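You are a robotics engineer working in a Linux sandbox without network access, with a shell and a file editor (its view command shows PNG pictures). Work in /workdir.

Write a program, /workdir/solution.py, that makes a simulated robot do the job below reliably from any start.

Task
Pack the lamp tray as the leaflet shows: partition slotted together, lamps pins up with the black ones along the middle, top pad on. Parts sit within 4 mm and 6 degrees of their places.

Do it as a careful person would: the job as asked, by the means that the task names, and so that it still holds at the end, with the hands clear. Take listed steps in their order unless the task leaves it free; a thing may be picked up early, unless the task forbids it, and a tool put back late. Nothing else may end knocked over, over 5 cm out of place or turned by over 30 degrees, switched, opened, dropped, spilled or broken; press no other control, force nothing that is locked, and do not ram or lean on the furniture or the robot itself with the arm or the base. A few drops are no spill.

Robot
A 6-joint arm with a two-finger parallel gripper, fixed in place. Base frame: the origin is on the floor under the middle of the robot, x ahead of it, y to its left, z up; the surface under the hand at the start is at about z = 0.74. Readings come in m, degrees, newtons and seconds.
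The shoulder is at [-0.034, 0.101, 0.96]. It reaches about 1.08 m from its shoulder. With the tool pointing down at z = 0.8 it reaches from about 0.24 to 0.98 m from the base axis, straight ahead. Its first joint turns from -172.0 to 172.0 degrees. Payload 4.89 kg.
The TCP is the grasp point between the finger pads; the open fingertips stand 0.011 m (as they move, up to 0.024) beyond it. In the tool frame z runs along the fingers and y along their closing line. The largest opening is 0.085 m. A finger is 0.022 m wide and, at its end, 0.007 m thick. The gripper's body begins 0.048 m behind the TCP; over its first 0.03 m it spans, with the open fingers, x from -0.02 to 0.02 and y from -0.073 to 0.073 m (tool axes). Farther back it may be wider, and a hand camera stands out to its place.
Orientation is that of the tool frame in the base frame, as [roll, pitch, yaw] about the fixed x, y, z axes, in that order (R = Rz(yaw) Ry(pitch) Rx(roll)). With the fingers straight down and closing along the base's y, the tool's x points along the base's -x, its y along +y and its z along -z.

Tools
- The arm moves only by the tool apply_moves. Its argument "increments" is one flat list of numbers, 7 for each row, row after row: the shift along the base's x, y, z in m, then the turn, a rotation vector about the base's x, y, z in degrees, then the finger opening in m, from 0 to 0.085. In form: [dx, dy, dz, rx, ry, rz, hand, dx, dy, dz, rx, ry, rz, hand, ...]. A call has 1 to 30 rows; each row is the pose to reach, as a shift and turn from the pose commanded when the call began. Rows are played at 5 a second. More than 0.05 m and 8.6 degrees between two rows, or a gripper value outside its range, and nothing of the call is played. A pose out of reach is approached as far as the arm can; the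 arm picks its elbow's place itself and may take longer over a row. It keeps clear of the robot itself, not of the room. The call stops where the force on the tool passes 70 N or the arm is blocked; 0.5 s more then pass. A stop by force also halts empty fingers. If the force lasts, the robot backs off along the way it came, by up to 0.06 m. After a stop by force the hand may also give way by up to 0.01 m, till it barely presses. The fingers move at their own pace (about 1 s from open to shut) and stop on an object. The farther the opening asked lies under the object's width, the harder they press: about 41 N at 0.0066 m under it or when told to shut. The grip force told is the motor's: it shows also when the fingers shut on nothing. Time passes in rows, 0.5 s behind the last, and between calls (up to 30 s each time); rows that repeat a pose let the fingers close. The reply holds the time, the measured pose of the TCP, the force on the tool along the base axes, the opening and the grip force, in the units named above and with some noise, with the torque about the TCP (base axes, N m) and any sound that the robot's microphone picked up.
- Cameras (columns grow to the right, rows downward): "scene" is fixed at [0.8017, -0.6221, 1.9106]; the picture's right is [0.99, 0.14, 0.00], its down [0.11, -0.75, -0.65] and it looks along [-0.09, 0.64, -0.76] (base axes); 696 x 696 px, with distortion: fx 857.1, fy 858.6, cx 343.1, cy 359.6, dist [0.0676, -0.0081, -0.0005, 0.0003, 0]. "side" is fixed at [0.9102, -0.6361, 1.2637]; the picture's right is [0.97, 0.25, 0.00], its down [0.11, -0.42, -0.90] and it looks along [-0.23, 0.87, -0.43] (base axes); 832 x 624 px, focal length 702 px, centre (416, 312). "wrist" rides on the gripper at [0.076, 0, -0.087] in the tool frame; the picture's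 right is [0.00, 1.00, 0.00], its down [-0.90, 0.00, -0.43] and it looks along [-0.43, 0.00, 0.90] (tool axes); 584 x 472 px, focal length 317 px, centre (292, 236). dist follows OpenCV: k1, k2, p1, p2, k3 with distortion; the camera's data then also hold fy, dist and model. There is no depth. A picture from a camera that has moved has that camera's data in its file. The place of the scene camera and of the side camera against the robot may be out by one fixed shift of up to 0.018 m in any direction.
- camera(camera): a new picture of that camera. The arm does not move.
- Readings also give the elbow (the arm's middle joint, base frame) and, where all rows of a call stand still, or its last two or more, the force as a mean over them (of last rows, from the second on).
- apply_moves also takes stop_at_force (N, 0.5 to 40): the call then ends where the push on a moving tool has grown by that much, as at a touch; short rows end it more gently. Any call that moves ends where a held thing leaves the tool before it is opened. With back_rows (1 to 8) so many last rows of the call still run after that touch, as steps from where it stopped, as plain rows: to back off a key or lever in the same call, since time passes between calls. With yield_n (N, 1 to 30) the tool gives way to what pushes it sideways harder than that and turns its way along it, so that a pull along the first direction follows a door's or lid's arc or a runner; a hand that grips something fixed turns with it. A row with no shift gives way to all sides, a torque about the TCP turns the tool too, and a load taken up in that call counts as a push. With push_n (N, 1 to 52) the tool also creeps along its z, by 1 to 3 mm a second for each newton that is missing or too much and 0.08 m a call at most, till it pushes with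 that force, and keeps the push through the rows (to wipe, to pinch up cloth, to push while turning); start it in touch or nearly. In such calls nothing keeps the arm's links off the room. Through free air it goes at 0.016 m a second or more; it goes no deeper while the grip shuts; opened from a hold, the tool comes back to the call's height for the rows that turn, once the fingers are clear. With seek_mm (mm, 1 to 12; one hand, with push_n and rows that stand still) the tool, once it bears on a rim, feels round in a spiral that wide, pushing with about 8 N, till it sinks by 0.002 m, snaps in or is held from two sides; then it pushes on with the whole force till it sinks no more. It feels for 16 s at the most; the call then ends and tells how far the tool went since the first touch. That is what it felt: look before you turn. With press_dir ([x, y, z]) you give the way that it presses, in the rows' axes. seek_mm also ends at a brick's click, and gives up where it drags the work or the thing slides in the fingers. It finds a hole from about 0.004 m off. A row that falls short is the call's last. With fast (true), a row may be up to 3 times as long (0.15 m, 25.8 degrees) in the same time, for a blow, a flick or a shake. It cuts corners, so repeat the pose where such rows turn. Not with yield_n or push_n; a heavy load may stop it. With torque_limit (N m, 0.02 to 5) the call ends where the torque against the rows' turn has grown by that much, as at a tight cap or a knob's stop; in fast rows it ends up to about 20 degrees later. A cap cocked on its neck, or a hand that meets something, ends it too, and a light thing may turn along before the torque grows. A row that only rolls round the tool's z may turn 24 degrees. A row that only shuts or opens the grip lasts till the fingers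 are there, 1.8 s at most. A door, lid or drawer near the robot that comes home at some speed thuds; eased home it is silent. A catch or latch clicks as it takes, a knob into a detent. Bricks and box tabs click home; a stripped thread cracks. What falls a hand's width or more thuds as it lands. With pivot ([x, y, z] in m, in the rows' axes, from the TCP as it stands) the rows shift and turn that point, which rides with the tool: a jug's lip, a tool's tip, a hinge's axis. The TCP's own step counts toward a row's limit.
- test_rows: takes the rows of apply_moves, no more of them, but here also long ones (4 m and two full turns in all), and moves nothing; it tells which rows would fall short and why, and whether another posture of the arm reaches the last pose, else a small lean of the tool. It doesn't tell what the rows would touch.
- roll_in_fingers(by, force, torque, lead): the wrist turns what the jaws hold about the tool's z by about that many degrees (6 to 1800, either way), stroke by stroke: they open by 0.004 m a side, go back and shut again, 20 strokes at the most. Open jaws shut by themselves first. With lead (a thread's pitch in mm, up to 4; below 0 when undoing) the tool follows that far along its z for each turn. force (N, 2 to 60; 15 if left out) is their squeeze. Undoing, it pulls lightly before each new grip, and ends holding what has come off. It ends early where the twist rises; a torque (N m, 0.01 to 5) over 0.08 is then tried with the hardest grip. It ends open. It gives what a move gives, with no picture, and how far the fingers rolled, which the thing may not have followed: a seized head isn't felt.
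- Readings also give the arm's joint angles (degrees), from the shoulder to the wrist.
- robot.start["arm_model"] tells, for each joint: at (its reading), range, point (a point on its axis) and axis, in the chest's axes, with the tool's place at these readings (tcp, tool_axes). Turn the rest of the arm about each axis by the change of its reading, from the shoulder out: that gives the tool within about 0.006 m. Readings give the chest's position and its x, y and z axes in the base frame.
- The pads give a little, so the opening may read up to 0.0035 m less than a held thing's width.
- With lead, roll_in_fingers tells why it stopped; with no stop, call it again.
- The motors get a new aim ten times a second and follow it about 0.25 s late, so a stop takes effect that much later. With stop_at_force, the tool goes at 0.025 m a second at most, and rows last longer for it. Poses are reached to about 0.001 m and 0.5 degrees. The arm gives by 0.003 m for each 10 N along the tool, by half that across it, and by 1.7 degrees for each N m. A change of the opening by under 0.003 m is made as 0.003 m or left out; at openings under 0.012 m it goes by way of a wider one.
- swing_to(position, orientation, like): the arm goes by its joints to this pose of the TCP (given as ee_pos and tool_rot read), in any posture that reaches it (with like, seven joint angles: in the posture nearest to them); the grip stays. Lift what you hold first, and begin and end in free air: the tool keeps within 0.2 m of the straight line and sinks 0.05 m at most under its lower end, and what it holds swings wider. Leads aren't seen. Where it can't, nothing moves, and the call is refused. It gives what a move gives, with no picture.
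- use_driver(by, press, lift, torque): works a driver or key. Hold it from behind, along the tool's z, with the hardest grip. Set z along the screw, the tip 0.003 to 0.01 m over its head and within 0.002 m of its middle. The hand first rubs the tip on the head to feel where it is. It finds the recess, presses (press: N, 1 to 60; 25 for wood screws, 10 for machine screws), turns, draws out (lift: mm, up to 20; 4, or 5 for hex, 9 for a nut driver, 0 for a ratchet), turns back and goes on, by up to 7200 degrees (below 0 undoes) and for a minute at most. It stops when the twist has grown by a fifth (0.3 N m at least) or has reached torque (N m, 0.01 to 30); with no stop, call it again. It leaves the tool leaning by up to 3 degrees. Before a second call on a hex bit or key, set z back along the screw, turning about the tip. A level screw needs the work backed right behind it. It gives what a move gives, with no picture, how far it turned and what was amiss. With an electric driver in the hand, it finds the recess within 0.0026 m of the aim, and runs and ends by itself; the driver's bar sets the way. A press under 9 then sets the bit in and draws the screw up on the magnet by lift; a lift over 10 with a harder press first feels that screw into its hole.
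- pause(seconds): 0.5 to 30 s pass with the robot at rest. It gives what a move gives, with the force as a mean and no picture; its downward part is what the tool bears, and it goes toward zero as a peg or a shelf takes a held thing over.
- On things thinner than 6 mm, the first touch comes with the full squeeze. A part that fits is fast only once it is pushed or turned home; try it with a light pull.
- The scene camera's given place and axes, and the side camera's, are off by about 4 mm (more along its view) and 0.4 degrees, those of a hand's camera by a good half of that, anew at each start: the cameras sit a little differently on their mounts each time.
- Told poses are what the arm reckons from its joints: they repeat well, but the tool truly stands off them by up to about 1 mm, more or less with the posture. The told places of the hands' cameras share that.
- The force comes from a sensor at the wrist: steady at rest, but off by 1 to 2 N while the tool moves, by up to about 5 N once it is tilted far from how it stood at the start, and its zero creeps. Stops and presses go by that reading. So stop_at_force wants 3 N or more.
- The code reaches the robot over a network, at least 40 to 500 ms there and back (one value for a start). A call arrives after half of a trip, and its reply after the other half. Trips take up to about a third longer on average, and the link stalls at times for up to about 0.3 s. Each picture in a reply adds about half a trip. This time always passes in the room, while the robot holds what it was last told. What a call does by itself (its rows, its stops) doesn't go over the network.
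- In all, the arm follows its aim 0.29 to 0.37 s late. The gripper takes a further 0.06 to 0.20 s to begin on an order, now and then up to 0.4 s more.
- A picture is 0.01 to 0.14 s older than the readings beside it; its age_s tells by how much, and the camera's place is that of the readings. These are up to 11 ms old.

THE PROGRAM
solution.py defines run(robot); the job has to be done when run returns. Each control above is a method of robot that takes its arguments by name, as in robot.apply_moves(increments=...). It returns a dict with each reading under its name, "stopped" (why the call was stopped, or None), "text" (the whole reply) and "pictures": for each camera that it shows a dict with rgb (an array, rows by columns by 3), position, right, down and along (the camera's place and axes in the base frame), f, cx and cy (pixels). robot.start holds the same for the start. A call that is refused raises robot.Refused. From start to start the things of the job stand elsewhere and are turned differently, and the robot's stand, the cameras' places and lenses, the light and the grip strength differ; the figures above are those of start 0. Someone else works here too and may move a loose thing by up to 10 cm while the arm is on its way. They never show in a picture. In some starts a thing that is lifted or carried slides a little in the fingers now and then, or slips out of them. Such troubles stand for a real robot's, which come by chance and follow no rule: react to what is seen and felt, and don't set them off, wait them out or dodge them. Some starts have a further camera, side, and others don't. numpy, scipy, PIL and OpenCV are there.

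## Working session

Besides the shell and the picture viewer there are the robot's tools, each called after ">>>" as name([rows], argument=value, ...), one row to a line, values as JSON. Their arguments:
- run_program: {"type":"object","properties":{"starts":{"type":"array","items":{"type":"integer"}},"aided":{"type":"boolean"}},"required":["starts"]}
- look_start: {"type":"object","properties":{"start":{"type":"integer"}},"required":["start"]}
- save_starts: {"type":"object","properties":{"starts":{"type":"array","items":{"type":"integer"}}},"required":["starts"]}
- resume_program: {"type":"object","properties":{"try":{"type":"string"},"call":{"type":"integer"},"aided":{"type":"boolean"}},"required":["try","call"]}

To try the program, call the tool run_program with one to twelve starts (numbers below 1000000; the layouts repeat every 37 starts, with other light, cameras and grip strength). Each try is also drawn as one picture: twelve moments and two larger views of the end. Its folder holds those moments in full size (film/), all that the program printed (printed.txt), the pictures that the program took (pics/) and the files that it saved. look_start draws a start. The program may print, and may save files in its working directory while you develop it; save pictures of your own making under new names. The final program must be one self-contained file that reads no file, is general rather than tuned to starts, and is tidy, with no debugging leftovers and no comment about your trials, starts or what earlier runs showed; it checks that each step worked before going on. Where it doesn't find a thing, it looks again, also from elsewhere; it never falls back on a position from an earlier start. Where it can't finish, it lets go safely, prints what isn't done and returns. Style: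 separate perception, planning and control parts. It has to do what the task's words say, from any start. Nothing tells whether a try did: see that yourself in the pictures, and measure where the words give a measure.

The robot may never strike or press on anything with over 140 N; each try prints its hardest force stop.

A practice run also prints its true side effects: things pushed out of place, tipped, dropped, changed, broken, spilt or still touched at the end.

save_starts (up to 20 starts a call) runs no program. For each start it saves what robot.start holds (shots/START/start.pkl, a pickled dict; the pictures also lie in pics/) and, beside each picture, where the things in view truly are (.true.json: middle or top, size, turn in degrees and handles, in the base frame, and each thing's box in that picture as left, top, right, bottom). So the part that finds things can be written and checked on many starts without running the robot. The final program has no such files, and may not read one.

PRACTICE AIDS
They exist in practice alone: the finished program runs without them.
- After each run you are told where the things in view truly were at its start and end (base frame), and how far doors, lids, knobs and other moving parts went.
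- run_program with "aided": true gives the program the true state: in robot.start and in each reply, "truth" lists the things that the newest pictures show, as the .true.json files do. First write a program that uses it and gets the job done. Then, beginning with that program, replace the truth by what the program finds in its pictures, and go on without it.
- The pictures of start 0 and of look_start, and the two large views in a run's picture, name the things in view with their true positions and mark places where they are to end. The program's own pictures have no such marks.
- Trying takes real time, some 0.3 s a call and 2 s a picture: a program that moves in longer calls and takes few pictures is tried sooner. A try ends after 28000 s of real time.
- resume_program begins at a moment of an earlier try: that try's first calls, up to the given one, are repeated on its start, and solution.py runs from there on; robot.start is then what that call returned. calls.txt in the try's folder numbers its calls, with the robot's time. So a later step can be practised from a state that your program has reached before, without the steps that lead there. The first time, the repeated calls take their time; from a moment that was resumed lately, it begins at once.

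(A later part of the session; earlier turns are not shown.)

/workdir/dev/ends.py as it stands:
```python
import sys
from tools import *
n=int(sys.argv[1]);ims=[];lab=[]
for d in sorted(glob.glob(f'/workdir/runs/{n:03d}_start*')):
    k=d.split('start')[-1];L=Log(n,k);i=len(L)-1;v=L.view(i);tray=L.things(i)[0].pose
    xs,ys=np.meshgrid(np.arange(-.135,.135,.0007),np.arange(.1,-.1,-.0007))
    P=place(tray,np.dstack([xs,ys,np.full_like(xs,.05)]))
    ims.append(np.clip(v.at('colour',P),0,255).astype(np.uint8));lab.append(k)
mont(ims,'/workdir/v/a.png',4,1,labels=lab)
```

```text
truly, at the end (base frame, m): lamp tray middle [0.784, 0.163, 0.764], turned -41.0 degrees; long partition strip middle [0.765, 0.142, 0.762], turned -41.0 degrees; long partition strip middle [0.803, 0.184, 0.762], turned -41.0 degrees; short partition strip middle [0.827, 0.126, 0.762], turned 49.0 degrees; short partition strip middle [0.741, 0.2, 0.762], turned 48.0 degrees; short partition strip middle [0.784, 0.163, 0.762], turned 49.0 degrees; white spot lamp middle [0.758, 0.262, 0.773], turned -43.0 degrees; white spot lamp middle [0.767, 0.102, 0.773], turned -40.0 degrees; white spot lamp middle [0.801, 0.224, 0.773], turned 139.0 degrees; white spot lamp middle [0.886, 0.149, 0.773], turned -41.0 degrees; black spot lamp middle [0.72, 0.219, 0.773], turned -43.0 degrees; black spot lamp middle [0.848, 0.106, 0.773], turned -42.0 degrees; black spot lamp middle [0.806, 0.144, 0.773], turned -42.0 degrees; black spot lamp middle [0.763, 0.182, 0.773], turned -42.0 degrees; white spot lamp middle [0.682, 0.176, 0.773], turned 138.0 degrees; white spot lamp middle [0.725, 0.138, 0.773], turned 139.0 degrees
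                                                                                                                                                                                                                                                                                                                                                                                                                                                                                                                                                                                                                                                                                                                                                                                                                                                                                                                                                                                                                                                                                                                                                                                                                                                                                                                                                                                                                                                                                                                                                                                                                                                                                                                                                                                                                                                                                                                                                                                                                                                                                                                                                                                                                                                                                                                                                                                                                                                                                                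                                    
SUMMARY packed 18 events []
cpu 36.722164774 calls 426 pics 98

start 127: the program ran to its end; ended at 1080 s after 459 calls; force stops 0; side effects: none; picture: runs/027_start127/film.png
truly, at the start (base frame, m): lamp tray middle [0.742, 0.233, 0.764], turned -45.0 degrees; long partition strip middle [0.853, -0.016, 0.766], turned -57.0 degrees; long partition strip middle [0.882, 0.003, 0.766], turned -57.0 degrees; short partition strip middle [0.768, -0.071, 0.766], turned -57.0 degrees; short partition strip middle [0.796, -0.052, 0.766], turned -57.0 degrees; short partition strip middle [0.825, -0.034, 0.766], turned -57.0 degrees; white spot lamp middle [0.802, 0.383, 0.769], turned -172.0 degrees; white spot lamp middle [0.395, 0.408, 0.769], turned 63.0 degrees; white spot lamp middle [0.604, 0.104, 0.769], turned 64.0 degrees; white spot lamp middle [0.561, 0.496, 0.769], turned -57.0 degrees; black spot lamp middle [0.501, 0.21, 0.769], turned 18.0 degrees; black spot lamp middle [0.409, 0.303, 0.769], turned -154.0 degrees; black spot lamp middle [0.588, 0.397, 0.769], turned 49.0 degrees; black spot lamp middle [0.627, 0.565, 0.769], turned 17.0 degrees; white spot lamp middle [0.511, 0.321, 0.769], turned -127.0 degrees; white spot lamp middle [0.481, 0.461, 0.769], turned 123.0 degrees
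truly, at the end (base frame, m): lamp tray middle [0.742, 0.233, 0.764], turned -44.0 degrees; long partition strip middle [0.723, 0.212, 0.762], turned -44.0 degrees; long partition strip middle [0.762, 0.253, 0.762], turned -44.0 degrees; short partition strip middle [0.783, 0.193, 0.762], turned 46.0 degrees; short partition strip middle [0.702, 0.272, 0.762], turned 46.0 degrees; short partition strip middle [0.743, 0.232, 0.762], turned 46.0 degrees; white spot lamp middle [0.76, 0.293, 0.773], turned 137.0 degrees; white spot lamp middle [0.723, 0.172, 0.773], turned -43.0 degrees; white spot lamp middle [0.843, 0.215, 0.773], turned 135.0 degrees; white spot lamp middle [0.641, 0.252, 0.773], turned -45.0 degrees; black spot lamp middle [0.721, 0.253, 0.773], turned -44.0 degrees; black spot lamp middle [0.762, 0.214, 0.773], turned 136.0 degrees; black spot lamp middle [0.68, 0.292, 0.773], turned -43.0 degrees; black spot lamp middle [0.803, 0.174, 0.773], turned -43.0 degrees; white spot lamp middle [0.802, 0.254, 0.773], turned 136.0 degrees; white spot lamp middle [0.682, 0.211, 0.773], turned 137.0 degrees
                                                                                                                                                                                                                                                                                                                                                                                                                                                                                                                                                                                                                                                                                                                                                                                                                                                                                                                                                                                                                                                                                                                                                                                                                                                                                                             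                                                                                                                                                                                                                                                                                                                                                                                                                                                                                                                                                                                                                                                                                                                                                                                                                                                                                                                                                                                                                                                                                                                                                                               
SUMMARY packed 18 events ['NOPICK white lamp', 'AGAIN white lamp']
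cpu 46.450173352 calls 459 pics 105

start 128: the program ran to its end; ended at 1042 s after 486 calls; force stops 0; side effects: none; picture: runs/027_start128/film.png
truly, at the start (base frame, m): lamp tray middle [0.816, 0.164, 0.764], turned -43.0 degrees; long partition strip middle [0.975, -0.106, 0.766], turned -43.0 degrees; long partition strip middle [0.998, -0.081, 0.766], turned -43.0 degrees; short partition strip middle [0.906, -0.181, 0.766], turned -43.0 degrees; short partition strip middle [0.929, -0.156, 0.766], turned -43.0 degrees; short partition strip middle [0.952, -0.131, 0.766], turned -43.0 degrees; white spot lamp middle [0.551, 0.411, 0.769], turned -86.0 degrees; white spot lamp middle [0.459, 0.325, 0.769], turned -101.0 degrees; white spot lamp middle [0.638, 0.24, 0.769], turned -144.0 degrees; white spot lamp middle [0.774, 0.379, 0.769], turned -51.0 degrees; black spot lamp middle [0.545, 0.173, 0.769], turned -10.0 degrees; black spot lamp middle [0.828, 0.526, 0.769], turned 50.0 degrees; black spot lamp middle [0.641, 0.08, 0.769], turned -14.0 degrees; black spot lamp middle [0.765, 0.467, 0.769], turned 133.0 degrees; white spot lamp middle [0.496, 0.245, 0.769], turned 139.0 degrees; white spot lamp middle [0.648, 0.495, 0.769], turned 61.0 degrees
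truly, at the end (base frame, m): lamp tray middle [0.816, 0.164, 0.764], turned -43.0 degrees; long partition strip middle [0.797, 0.143, 0.762], turned -43.0 degrees; long partition strip middle [0.835, 0.184, 0.762], turned -43.0 degrees; short partition strip middle [0.857, 0.124, 0.762], turned 47.0 degrees; short partition strip middle [0.774, 0.202, 0.762], turned 47.0 degrees; short partition strip middle [0.816, 0.163, 0.762], turned 47.0 degrees; white spot lamp middle [0.757, 0.142, 0.773], turned -43.0 degrees; white spot lamp middle [0.84, 0.064, 0.773], turned 136.0 degrees; white spot lamp middle [0.835, 0.225, 0.773], turned 136.0 degrees; white spot lamp middle [0.876, 0.186, 0.773], turned -43.0 degrees; black spot lamp middle [0.794, 0.184, 0.773], turned -42.0 degrees; black spot lamp middle [0.879, 0.105, 0.773], turned 140.0 degrees; black spot lamp middle [0.753, 0.222, 0.773], turned -42.0 degrees; black spot lamp middle [0.836, 0.144, 0.773], turned 136.0 degrees; white spot lamp middle [0.715, 0.181, 0.773], turned 136.0 degrees; white spot lamp middle [0.798, 0.103, 0.773], turned -44.0 degrees
                                                                                                                                                                                                                                                                                                                                                                                                                                                                                                                                                                                                                                                                                                                                                                                                                                                                                                                                                                                                                                                                                                                                                                                                                                                                                                            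                                                                                                                                                                                                                                                                                                                                                                                                                                                                                                                                                                                                                                                                                                                                                                                                                                                                                                                                                                                                                                                                                                                                                     
SUMMARY packed 18 events ['SHORT 12', 'REGRIP white lamp', 'SHORT 5', 'REGRIP top pad']
cpu 39.819163073999995 calls 486 pics 105

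start 129: the program ran to its end; ended at 979 s after 446 calls; force stops 0; side effects: none; picture: runs/027_start129/film.png
truly, at the start (base frame, m): lamp tray middle [0.792, 0.098, 0.764], turned -46.0 degrees; long partition strip middle [0.972, -0.133, 0.766], turned -51.0 degrees; long partition strip middle [0.998, -0.112, 0.766], turned -51.0 degrees; short partition strip middle [0.892, -0.197, 0.766], turned -51.0 degrees; short partition strip middle [0.919, -0.176, 0.766], turned -51.0 degrees; short partition strip middle [0.945, -0.154, 0.766], turned -51.0 degrees; white spot lamp middle [0.614, 0.214, 0.769], turned -73.0 degrees; white spot lamp middle [0.502, 0.252, 0.769], turned -46.0 degrees; white spot lamp middle [0.711, -0.032, 0.769], turned -79.0 degrees; white spot lamp middle [0.876, 0.265, 0.769], turned -40.0 degrees; black spot lamp middle [0.527, 0.161, 0.769], turned -150.0 degrees; black spot lamp middle [0.403, 0.308, 0.769], turned -15.0 degrees; black spot lamp middle [0.708, 0.387, 0.769], turned 130.0 degrees; black spot lamp middle [0.629, 0.466, 0.769], turned 157.0 degrees; white spot lamp middle [0.599, 0.343, 0.769], turned 142.0 degrees; white spot lamp middle [0.515, 0.374, 0.769], turned -36.0 degrees
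truly, at the end (base frame, m): lamp tray middle [0.792, 0.098, 0.764], turned -45.0 degrees; long partition strip middle [0.772, 0.078, 0.762], turned -45.0 degrees; long partition strip middle [0.813, 0.119, 0.762], turned -45.0 degrees; short partition strip middle [0.832, 0.058, 0.762], turned 45.0 degrees; short partition strip middle [0.752, 0.139, 0.762], turned 45.0 degrees; short partition strip middle [0.792, 0.098, 0.762], turned 45.0 degrees; white spot lamp middle [0.893, 0.077, 0.773], turned -45.0 degrees; white spot lamp middle [0.732, 0.079, 0.773], turned -44.0 degrees; white spot lamp middle [0.772, 0.2, 0.773], turned -45.0 degrees; white spot lamp middle [0.812, 0.159, 0.773], turned -45.0 degrees; black spot lamp middle [0.731, 0.16, 0.773], turned 136.0 degrees; black spot lamp middle [0.852, 0.037, 0.773], turned -45.0 degrees; black spot lamp middle [0.772, 0.118, 0.773], turned 135.0 degrees; black spot lamp middle [0.812, 0.078, 0.773], turned 135.0 degrees; white spot lamp middle [0.692, 0.119, 0.773], turned 135.0 degrees; white spot lamp middle [0.772, 0.038, 0.773], turned -45.0 degrees
                                                                                                                                                                                                                                                                                                                                                                                                                                                                                                                                                                                                                                                                                                                                                                                                                                                                                                                                                                                                                                                                                                                                                                                                                                                                                                              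                                                                                                                                                                                                                                                                                                                                                                                                                                                                                                                                                                                                                                                                                                                                                                                                                                                                                                                                                                                                                                                                                                                                                                                           
SUMMARY packed 18 events ['SHORT 4', 'SHORT 4']
cpu 34.965507509999995 calls 446 pics 103

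start 130: the program ran to its end; ended at 1036 s after 498 calls; force stops 0; side effects: none; picture: runs/027_start130/film.png
truly, at the start (base frame, m): lamp tray middle [0.742, 0.092, 0.764], turned -45.0 degrees; long partition strip middle [0.845, -0.167, 0.766], turned -49.0 degrees; long partition strip middle [0.87, -0.145, 0.766], turned -49.0 degrees; short partition strip middle [0.767, -0.233, 0.766], turned -49.0 degrees; short partition strip middle [0.793, -0.211, 0.766], turned -49.0 degrees; short partition strip middle [0.819, -0.189, 0.766], turned -49.0 degrees; white spot lamp middle [0.697, -0.106, 0.769], turned 152.0 degrees; white spot lamp middle [0.57, 0.041, 0.769], turned 110.0 degrees; white spot lamp middle [0.54, 0.167, 0.769], turned -125.0 degrees; white spot lamp middle [0.487, 0.082, 0.769], turned -84.0 degrees; black spot lamp middle [0.415, 0.202, 0.769], turned -44.0 degrees; black spot lamp middle [0.348, 0.245, 0.769], turned 138.0 degrees; black spot lamp middle [0.889, 0.176, 0.769], turned -53.0 degrees; black spot lamp middle [0.608, 0.224, 0.769], turned -141.0 degrees; white spot lamp middle [0.621, -0.046, 0.769], turned -89.0 degrees; white spot lamp middle [0.652, 0.429, 0.769], turned 54.0 degrees
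truly, at the end (base frame, m): lamp tray middle [0.742, 0.092, 0.764], turned -44.0 degrees; long partition strip middle [0.722, 0.071, 0.762], turned -44.0 degrees; long partition strip middle [0.761, 0.112, 0.762], turned -44.0 degrees; short partition strip middle [0.782, 0.051, 0.762], turned 46.0 degrees; short partition strip middle [0.701, 0.132, 0.762], turned 46.0 degrees; short partition strip middle [0.742, 0.092, 0.762], turned 46.0 degrees; white spot lamp middle [0.802, 0.113, 0.773], turned 135.0 degrees; white spot lamp middle [0.761, 0.153, 0.773], turned 135.0 degrees; white spot lamp middle [0.842, 0.073, 0.773], turned 137.0 degrees; white spot lamp middle [0.681, 0.071, 0.773], turned -44.0 degrees; black spot lamp middle [0.761, 0.072, 0.773], turned -44.0 degrees; black spot lamp middle [0.802, 0.032, 0.773], turned 135.0 degrees; black spot lamp middle [0.721, 0.112, 0.773], turned -44.0 degrees; black spot lamp middle [0.68, 0.152, 0.773], turned 136.0 degrees; white spot lamp middle [0.72, 0.193, 0.773], turned -46.0 degrees; white spot lamp middle [0.763, -0.009, 0.773], turned -45.0 degrees
                                                                                                                                                                                                                                                                                                                                                                                                                                                                                                                                                                                                                                                                                                                                                                                                                                                                                                                                                                                                                                                                                                                                                                                                                                                                                                            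                                                                                                                                                                                                                                                                                                                                                                                                                                                                                                                                                                                                                                                                                                                                                                                                                                                                                                                                                                                                                                                                                                                                                          
SUMMARY packed 18 events ['SHORT 4', 'NOPICK white lamp', 'AGAIN white lamp', 'SHORT 7']
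cpu 60.614253723 calls 498 pics 120

start 131: the program ran to its end; ended at 1015 s after 444 calls; force stops 0; side effects: none; picture: runs/027_start131/film.png
truly, at the start (base frame, m): lamp tray middle [0.662, 0.238, 0.764], turned -48.0 degrees; long partition strip middle [0.809, -0.015, 0.766], turned -46.0 degrees; long partition strip middle [0.834, 0.009, 0.766], turned -46.0 degrees; short partition strip middle [0.736, -0.085, 0.766], turned -46.0 degrees; short partition strip middle [0.76, -0.062, 0.766], turned -46.0 degrees; short partition strip middle [0.785, -0.038, 0.766], turned -46.0 degrees; white spot lamp middle [0.622, 0.036, 0.769], turned 99.0 degrees; white spot lamp middle [0.294, 0.37, 0.769], turned -75.0 degrees; white spot lamp middle [0.485, 0.208, 0.769], turned 85.0 degrees; white spot lamp middle [0.636, 0.461, 0.769], turned 46.0 degrees; black spot lamp middle [0.506, 0.112, 0.769], turned -130.0 degrees; black spot lamp middle [0.363, 0.425, 0.769], turned 10.0 degrees; black spot lamp middle [0.703, 0.402, 0.769], turned -132.0 degrees; black spot lamp middle [0.574, 0.673, 0.769], turned -165.0 degrees; white spot lamp middle [0.45, 0.331, 0.769], turned 136.0 degrees; white spot lamp middle [0.462, 0.476, 0.769], turned -171.0 degrees
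truly, at the end (base frame, m): lamp tray middle [0.662, 0.238, 0.764], turned -47.0 degrees; long partition strip middle [0.641, 0.218, 0.762], turned -47.0 degrees; long partition strip middle [0.682, 0.257, 0.762], turned -47.0 degrees; short partition strip middle [0.7, 0.196, 0.762], turned 43.0 degrees; short partition strip middle [0.623, 0.279, 0.762], turned 43.0 degrees; short partition strip middle [0.662, 0.238, 0.762], turned 43.0 degrees; white spot lamp middle [0.644, 0.338, 0.773], turned 132.0 degrees; white spot lamp middle [0.678, 0.136, 0.773], turned -49.0 degrees; white spot lamp middle [0.683, 0.296, 0.773], turned 133.0 degrees; white spot lamp middle [0.761, 0.214, 0.773], turned -46.0 degrees; black spot lamp middle [0.642, 0.258, 0.773], turned -48.0 degrees; black spot lamp middle [0.68, 0.217, 0.773], turned -47.0 degrees; black spot lamp middle [0.603, 0.3, 0.773], turned 132.0 degrees; black spot lamp middle [0.719, 0.175, 0.773], turned 134.0 degrees; white spot lamp middle [0.562, 0.261, 0.773], turned 132.0 degrees; white spot lamp middle [0.639, 0.178, 0.773], turned 133.0 degrees
                                                                                                                                                                                                                                                                                                                                                                                                                                                                                                                                                                                                                                                                                                                                                                                                                                                                                                                                                                                                                                                                                                                                                                                                                                                                                                                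                                                                                                                                                                                                                                                                                                                                                                                                                                                                                                                                                                                                                                                                                                                                                                                                                                                                                                                                                                                                                                                                                                                                                                                                          
SUMMARY packed 18 events ['SHORT 4']
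cpu 36.772483605 calls 444 pics 100

start 132: the program ran to its end; ended at 1030 s after 467 calls; force stops 0; side effects: none; picture: runs/027_start132/film.png
truly, at the start (base frame, m): lamp tray middle [0.813, 0.092, 0.764], turned -45.0 degrees; long partition strip middle [0.916, -0.17, 0.766], turned -42.0 degrees; long partition strip middle [0.939, -0.145, 0.766], turned -42.0 degrees; short partition strip middle [0.848, -0.245, 0.766], turned -42.0 degrees; short partition strip middle [0.871, -0.22, 0.766], turned -42.0 degrees; short partition strip middle [0.893, -0.195, 0.766], turned -42.0 degrees; white spot lamp middle [0.625, 0.077, 0.769], turned -144.0 degrees; white spot lamp middle [0.426, 0.209, 0.769], turned -64.0 degrees; white spot lamp middle [0.629, 0.274, 0.769], turned 28.0 degrees; white spot lamp middle [0.766, 0.292, 0.769], turned -29.0 degrees; black spot lamp middle [0.482, 0.152, 0.769], turned -63.0 degrees; black spot lamp middle [0.513, 0.264, 0.769], turned -145.0 degrees; black spot lamp middle [0.862, 0.262, 0.769], turned -114.0 degrees; black spot lamp middle [0.765, 0.409, 0.769], turned 137.0 degrees; white spot lamp middle [0.681, -0.008, 0.769], turned 49.0 degrees; white spot lamp middle [0.565, 0.357, 0.769], turned 7.0 degrees
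truly, at the end (base frame, m): lamp tray middle [0.813, 0.092, 0.764], turned -45.0 degrees; long partition strip middle [0.793, 0.072, 0.762], turned -45.0 degrees; long partition strip middle [0.833, 0.112, 0.762], turned -45.0 degrees; short partition strip middle [0.853, 0.051, 0.762], turned 45.0 degrees; short partition strip middle [0.773, 0.132, 0.762], turned 45.0 degrees; short partition strip middle [0.813, 0.092, 0.762], turned 46.0 degrees; white spot lamp middle [0.873, 0.111, 0.773], turned 135.0 degrees; white spot lamp middle [0.833, -0.008, 0.773], turned -46.0 degrees; white spot lamp middle [0.712, 0.112, 0.773], turned -45.0 degrees; white spot lamp middle [0.913, 0.072, 0.773], turned -45.0 degrees; black spot lamp middle [0.832, 0.072, 0.773], turned -46.0 degrees; black spot lamp middle [0.872, 0.031, 0.773], turned 136.0 degrees; black spot lamp middle [0.753, 0.152, 0.773], turned -46.0 degrees; black spot lamp middle [0.791, 0.112, 0.773], turned 135.0 degrees; white spot lamp middle [0.794, 0.193, 0.773], turned 135.0 degrees; white spot lamp middle [0.792, 0.03, 0.773], turned -44.0 degrees
                                                                                                                                                                                                                                                                                                                                                                                                                                                                                                                                                                                                                                                                                                                                                                                                                                                                                                                                                                                                                                                                                                                                                                                                                                                                                                           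                                                                                                                                                                                                                                                                                                                                                                                                                                                                                                                                                                                                                                                                                                                                                                                                                                                                                                                                                                                                                                                                                                                                                                                 
SUMMARY packed 18 events ['NOPICK black lamp', 'AGAIN black lamp']
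cpu 65.385467381 calls 467 pics 109

start 133: the program ran to its end; ended at 916 s after 460 calls; force stops 0; side effects: none; picture: runs/027_start133/film.png
truly, at the start (base frame, m): lamp tray middle [0.665, 0.198, 0.764], turned -48.0 degrees; long partition strip middle [0.85, -0.065, 0.766], turned -42.0 degrees; long partition strip middle [0.873, -0.04, 0.766], turned -42.0 degrees; short partition strip middle [0.782, -0.141, 0.766], turned -42.0 degrees; short partition strip middle [0.804, -0.116, 0.766], turned -42.0 degrees; short partition strip middle [0.827, -0.091, 0.766], turned -42.0 degrees; white spot lamp middle [0.473, 0.174, 0.769], turned 12.0 degrees; white spot lamp middle [0.286, 0.364, 0.769], turned 167.0 degrees; white spot lamp middle [0.356, 0.308, 0.769], turned 98.0 degrees; white spot lamp middle [0.484, 0.307, 0.769], turned -9.0 degrees; black spot lamp middle [0.553, 0.079, 0.769], turned -172.0 degrees; black spot lamp middle [0.372, 0.433, 0.769], turned 28.0 degrees; black spot lamp middle [0.702, 0.415, 0.769], turned -65.0 degrees; black spot lamp middle [0.514, 0.465, 0.769], turned 42.0 degrees; white spot lamp middle [0.427, 0.245, 0.769], turned 158.0 degrees; white spot lamp middle [0.431, 0.495, 0.769], turned 90.0 degrees
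truly, at the end (base frame, m): lamp tray middle [0.665, 0.198, 0.764], turned -48.0 degrees; long partition strip middle [0.643, 0.179, 0.762], turned -48.0 degrees; long partition strip middle [0.686, 0.217, 0.762], turned -48.0 degrees; short partition strip middle [0.703, 0.155, 0.762], turned 42.0 degrees; short partition strip middle [0.626, 0.24, 0.762], turned 42.0 degrees; short partition strip middle [0.664, 0.198, 0.762], turned 42.0 degrees; white spot lamp middle [0.65, 0.299, 0.773], turned -48.0 degrees; white spot lamp middle [0.678, 0.095, 0.773], turned 131.0 degrees; white spot lamp middle [0.564, 0.223, 0.773], turned 133.0 degrees; white spot lamp middle [0.687, 0.257, 0.773], turned -48.0 degrees; black spot lamp middle [0.606, 0.262, 0.773], turned 131.0 degrees; black spot lamp middle [0.721, 0.135, 0.773], turned -47.0 degrees; black spot lamp middle [0.645, 0.219, 0.773], turned -48.0 degrees; black spot lamp middle [0.684, 0.176, 0.773], turned -46.0 degrees; white spot lamp middle [0.763, 0.172, 0.773], turned 132.0 degrees; white spot lamp middle [0.603, 0.18, 0.773], turned 132.0 degrees
                                                                                                                                                                                                                                                                                                                                                                                                                                                                                                                                                                                                                                                                                                                                                                                                                                                                                                                                                                                                                                                                                                                                                                                                                                                                                                              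                                                                                                                                                                                                                                                                                                                                                                                                                                                                                                                                                                                                                                                                                                                                                                                                                                                                                                                                                                                                                                                                                                 
SUMMARY packed 18 events ['SHORT 6', 'SLIPPED white lamp 24 207', 'AGAIN white lamp', 'NOPICK white lamp', 'AGAIN white lamp', 'SHORT 4']
cpu 52.241655435999995 calls 460 pics 105

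start 134: the program ran to its end; ended at 924 s after 467 calls; force stops 0; side effects: none; picture: runs/027_start134/film.png
truly, at the start (base frame, m): lamp tray middle [0.772, 0.175, 0.764], turned -49.0 degrees; long partition strip middle [0.919, -0.072, 0.766], turned -42.0 degrees; long partition strip middle [0.942, -0.046, 0.766], turned -42.0 degrees; short partition strip middle [0.851, -0.148, 0.766], turned -42.0 degrees; short partition strip middle [0.874, -0.122, 0.766], turned -42.0 degrees; short partition strip middle [0.897, -0.097, 0.766], turned -42.0 degrees; white spot lamp middle [0.595, 0.112, 0.769], turned 62.0 degrees; white spot lamp middle [0.519, 0.206, 0.769], turned -141.0 degrees; white spot lamp middle [0.72, 0.029, 0.769], turned 44.0 degrees; white spot lamp middle [0.592, 0.255, 0.769], turned -8.0 degrees; black spot lamp middle [0.674, 0.336, 0.769], turned 0.0 degrees; black spot lamp middle [0.504, 0.309, 0.769], turned 114.0 degrees; black spot lamp middle [0.585, 0.391, 0.769], turned -100.0 degrees; black spot lamp middle [0.569, 0.495, 0.769], turned 132.0 degrees; white spot lamp middle [0.785, 0.397, 0.769], turned 95.0 degrees; white spot lamp middle [0.49, 0.427, 0.769], turned -18.0 degrees
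truly, at the end (base frame, m): lamp tray middle [0.772, 0.176, 0.764], turned -49.0 degrees; long partition strip middle [0.751, 0.157, 0.762], turned -49.0 degrees; long partition strip middle [0.794, 0.194, 0.762], turned -49.0 degrees; short partition strip middle [0.81, 0.133, 0.762], turned 41.0 degrees; short partition strip middle [0.735, 0.219, 0.762], turned 41.0 degrees; short partition strip middle [0.773, 0.176, 0.762], turned 41.0 degrees; white spot lamp middle [0.797, 0.235, 0.773], turned 130.0 degrees; white spot lamp middle [0.871, 0.149, 0.773], turned 129.0 degrees; white spot lamp middle [0.759, 0.277, 0.773], turned 131.0 degrees; white spot lamp middle [0.834, 0.192, 0.773], turned -49.0 degrees; black spot lamp middle [0.716, 0.241, 0.773], turned -48.0 degrees; black spot lamp middle [0.79, 0.153, 0.773], turned 130.0 degrees; black spot lamp middle [0.753, 0.197, 0.773], turned -52.0 degrees; black spot lamp middle [0.827, 0.111, 0.773], turned 131.0 degrees; white spot lamp middle [0.673, 0.204, 0.773], turned 131.0 degrees; white spot lamp middle [0.748, 0.117, 0.773], turned -49.0 degrees
                                                                                                                                                                                                                                                                                                                                                                                                                                                                                                                                                                                                                                                                                                                                                                                                                                                                                                                                                                                                                                                                                                                                                                                                                                                                                                             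                                                                                                                                                                                                                                                                                                                                                                                                                                                                                                                                                                                                                                                                                                                                                                                                                                                                                                                                                                                                                                                                                                                                                                               
SUMMARY packed 18 events ['NOPICK black lamp', 'AGAIN black lamp']
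cpu 42.601357049 calls 467 pics 107

start 135: the program ran to its end; ended at 863 s after 433 calls; force stops 0; side effects: none; picture: runs/027_start135/film.png
truly, at the start (base frame, m): lamp tray middle [0.645, 0.194, 0.764], turned 163.0 degrees; long partition strip middle [0.862, -0.016, 0.766], turned -32.0 degrees; long partition strip middle [0.88, 0.013, 0.766], turned -32.0 degrees; short partition strip middle [0.808, -0.103, 0.766], turned -32.0 degrees; short partition strip middle [0.826, -0.074, 0.766], turned -32.0 degrees; short partition strip middle [0.844, -0.045, 0.766], turned -32.0 degrees; white spot lamp middle [0.726, 0.412, 0.769], turned -7.0 degrees; white spot lamp middle [0.358, 0.343, 0.769], turned 132.0 degrees; white spot lamp middle [0.502, 0.332, 0.769], turned -137.0 degrees; white spot lamp middle [0.517, 0.455, 0.769], turned -82.0 degrees; black spot lamp middle [0.434, 0.261, 0.769], turned 57.0 degrees; black spot lamp middle [0.381, 0.457, 0.769], turned 21.0 degrees; black spot lamp middle [0.612, 0.437, 0.769], turned 124.0 degrees; black spot lamp middle [0.635, 0.548, 0.769], turned 5.0 degrees; white spot lamp middle [0.44, 0.38, 0.769], turned -105.0 degrees; white spot lamp middle [0.44, 0.523, 0.769], turned -155.0 degrees
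truly, at the end (base frame, m): lamp tray middle [0.645, 0.194, 0.764], turned 164.0 degrees; long partition strip middle [0.637, 0.166, 0.762], turned -16.0 degrees; long partition strip middle [0.653, 0.221, 0.762], turned -16.0 degrees; short partition strip middle [0.7, 0.178, 0.762], turned 74.0 degrees; short partition strip middle [0.59, 0.209, 0.762], turned 74.0 degrees; short partition strip middle [0.645, 0.194, 0.762], turned 74.0 degrees; white spot lamp middle [0.632, 0.256, 0.773], turned -15.0 degrees; white spot lamp middle [0.546, 0.162, 0.773], turned 163.0 degrees; white spot lamp middle [0.578, 0.272, 0.773], turned 163.0 degrees; white spot lamp middle [0.743, 0.224, 0.773], turned 163.0 degrees; black spot lamp middle [0.562, 0.217, 0.773], turned -17.0 degrees; black spot lamp middle [0.727, 0.169, 0.773], turned -15.0 degrees; black spot lamp middle [0.617, 0.2, 0.773], turned 163.0 degrees; black spot lamp middle [0.672, 0.185, 0.773], turned -15.0 degrees; white spot lamp middle [0.688, 0.24, 0.773], turned 164.0 degrees; white spot lamp middle [0.602, 0.147, 0.773], turned 163.0 degrees
                                                                                                                                                                                                                                                                                                                                                                                                                                                                                                                                                                                                                                                                                                                                                                                                                                                                                                                                                                                                                                                                                                                                                                                                                                                                                                                 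                                                                                                                                                                                                                                                                                                                                                                                                                                                                                                                                                                                                                                                                                                                                                                                                                                                                                                                                                                                                                                                                                                                                                                                                             
SUMMARY packed 18 events []
cpu 36.426431492000006 calls 433 pics 97
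```

```bash
cd /workdir && ls && ls dev runs | head -100 && cd dev && python3 ends.py 27
```

```text
dev
pics
runs
shots
solution.py
src
start0
v
dev:
ba0.py
base.py
build.sh
cam0.py
cases.py
colors.py
drops.py
e1.py
e2.py
e3.py
e4.py
ed.py
ends.py
ev.sh
exp_head.py
final.py
footer.py
inhand.py
inject.json
layouts.pkl
lint.py
mont.py
multi.py
show.py
sol.py
solution_keep.py
src_v1
src_v2
src_v3
src_v4
src_v5
summ.py
t1.py
t10.py
t11.py
t12.py
t13.py
t14.py
t15.py
t16.py
t17.py
t18.py
t19.py
t2.py
t20.py
t21.py
t22.py
t23.py
t24.py
t25.py
t26.py
t27.py
t28.py
t29.py
t3.py
t30.py
t31.py
t32.py
t33.py
t34.py
t35.py
t36.py
t4.py
t40.py
t41.py
t42.py
t43.py
t44.py
t5.py
t6.py
t7.py
t8.py
t9.py
tools.py
x0.npy

runs:
003_start0
004_start0
005_start0
006_start1
006_start36
006_start6
006_start9
007_start1
007_start6
008_start1
008_start27
008_start29
008_start6
009_start2
009_start29
009_start3
009_start4
009_start5
009_start6
009_start7
009_start8
010_start40
```

View /workdir/v/a.png

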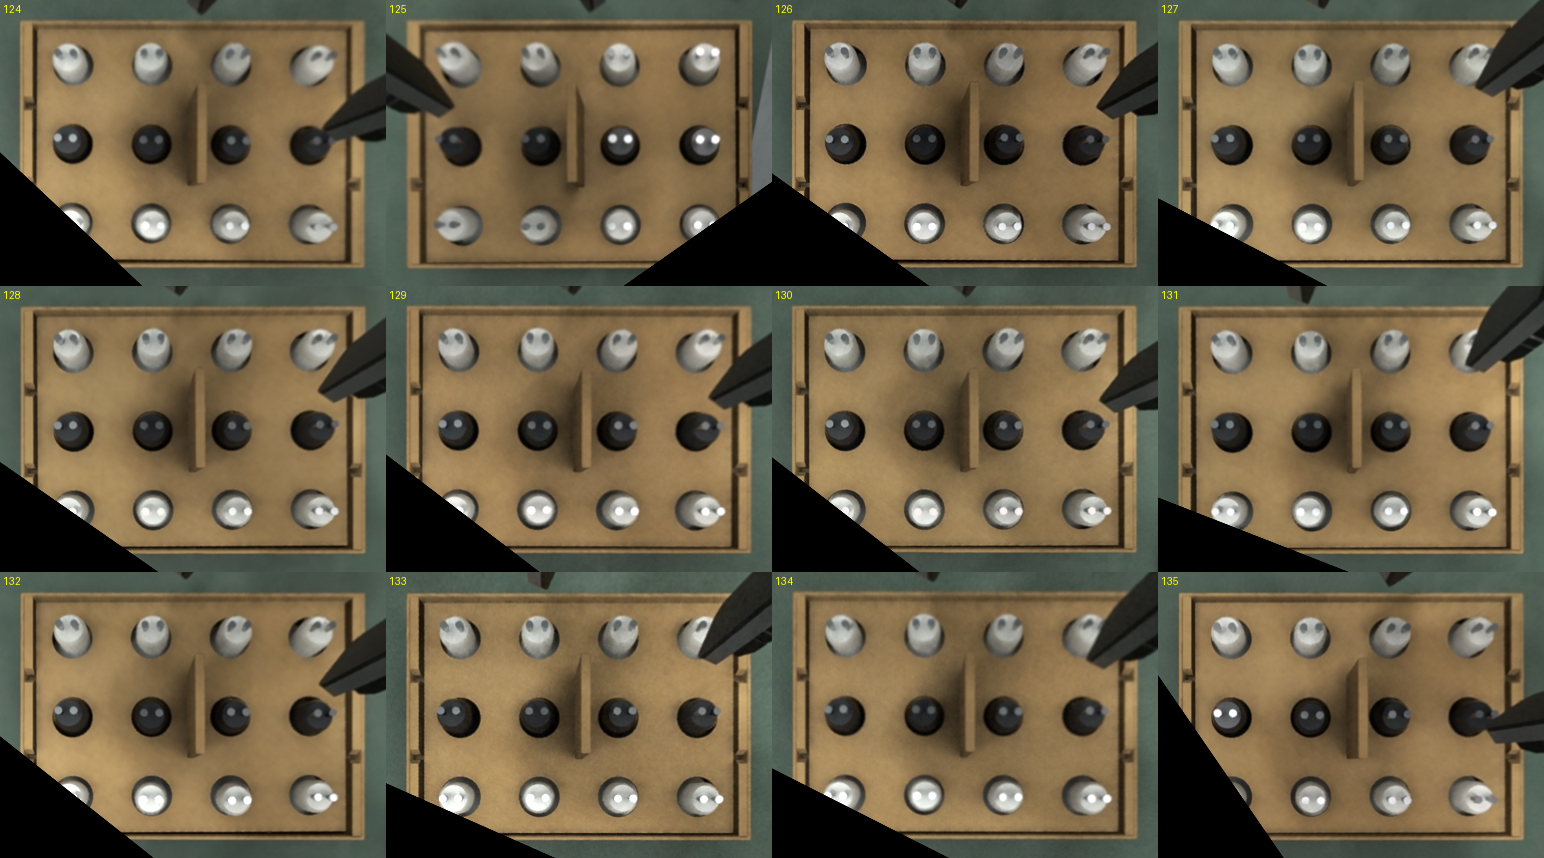

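```bash
cd /workdir; cat runs/027_start128/printed.txt | tail -40; cat dev/final.py; cat dev/mont.py
```

```text
PIC 93 call 431 scene t 911.1
PIC 94 call 433 wrist t 915.8
    pad Fit([1083.1 25.2 740.7 | 0.0 0.0 131.1] 1.00 0.05mm)
PIC 95 call 435 wrist t 918.4
    pad Fit([1083.3 24.9 740.7 | 0.0 0.0 131.1] 1.00 0.04mm)
PIC 96 call 438 wrist t 925.7
    above [0.4 0.6 0.0 | 0.0 0.0 -0.0] 1.0000 0.0000
    gripped 0.0060
PIC 97 call 445 wrist t 941.2
    in hand [0.1 0.9 0.2 | -0.1 0.3 0.2] 1.0000 0.0001
PIC 98 call 448 wrist t 949.4
    in hand [0.0 -0.0 -0.1 | 0.0 -0.1 0.0] 0.9070 0.0001
    tray [0.2 0.0 0.0 | 0.0 0.0 0.2] 0.6374 0.0030
    lowered 0.0028 (0.8000 0.9000 4.7000) (-0.2600 -0.0600 0.0800)
    short 3
PIC 99 call 459 wrist t 976.8
    tray [-0.0 0.4 0.0 | 0.0 0.0 -0.3] 0.8506 0.0000
    packed top pad [1.3 0.8 3.1 | -1.7 -1.6 0.3] 0.8986
PIC 100 call 461 wrist t 980.4
    tray [-0.1 -0.1 0.0 | 0.0 0.0 -0.0] 0.8592 0.0000
    packed top pad [1.2 0.8 3.3 | -1.8 -1.7 0.3] 0.8843
PIC 101 call 463 wrist t 985.2
    tray [0.1 -0.1 0.0 | 0.0 0.0 -0.0] 0.8689 0.0001
    packed top pad [1.4 0.7 3.1 | -1.3 -1.7 0.3] 0.8934
    REGRIP top pad
    gripped 0.0060
PIC 102 call 471 wrist t 1004.7
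    in hand [0.2 0.2 0.1 | 0.0 0.3 -0.0] 0.9676 0.0001
PIC 103 call 474 wrist t 1012.9
    in hand [-0.0 -0.1 0.1 | -0.1 0.1 0.0] 0.9740 0.0001
    tray [0.5 0.0 0.0 | 0.0 0.0 0.0] 1.0000 0.0030
    lowered 0.0021 (0.5000 1.9000 4.4000) (-0.3800 0.2000 0.0500)
    short 2
PIC 104 call 485 wrist t 1038.1
    tray [0.1 -0.1 0.0 | 0.0 0.0 0.0] 1.0000 0.0000
    packed top pad [-0.1 0.4 -0.6 | -0.3 0.0 0.3] 1.0000
The tray is packed.
                                                                                                                                                                                                                                                                                                                                                                                                                                                                                                                                                                                                                                                                                                                                                                                                                                                                                                                                                                                                                                                                                                                                                                                                                                                                                                                                                                                                                                                                                                                                                                                                                                                                                                                                                                                                                                                                                                                                                                                                                                              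                                                                                                                                                                                                                                                                                                                                                                                                                                                                                                                                                                                                                                                                                                                                                                                                                                                                                                                                                                                                                                                                          
SUMMARY packed 18 events ['SHORT 12', 'REGRIP white lamp', 'SHORT 5', 'REGRIP top pad']
cpu 39.819163073999995 calls 486 pics 105
"""writes the final file: the sources without their say() lines"""
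import glob, sys, ast
lines = "".join(open(p).read() for p in sorted(glob.glob("/workdir/src/*.py"))).split("\n")
out = []
for line in lines:
    if line.strip().startswith("say("):
        continue
    out.append(line)
text = "\n".join(out)
ast.parse(text)
assert "say(" not in text
open(sys.argv[1], "w").write(text)
import sys,pickle,numpy as np
from PIL import Image,ImageDraw
def mont(ims,out,cols=3,scale=1,labels=None):
    w=int(max(i.shape[1] for i in ims)*scale);h=int(max(i.shape[0] for i in ims)*scale)
    M=Image.new('RGB',(w*cols,h*((len(ims)+cols-1)//cols)))
    for j,im in enumerate(ims):
        I=Image.fromarray(im).resize((int(im.shape[1]*scale),int(im.shape[0]*scale)),Image.LANCZOS)
        if labels: ImageDraw.Draw(I).text((3,3),str(labels[j]),fill=(255,255,0))
        M.paste(I,(j%cols*w,j//cols*h))
    M.save(out)
```

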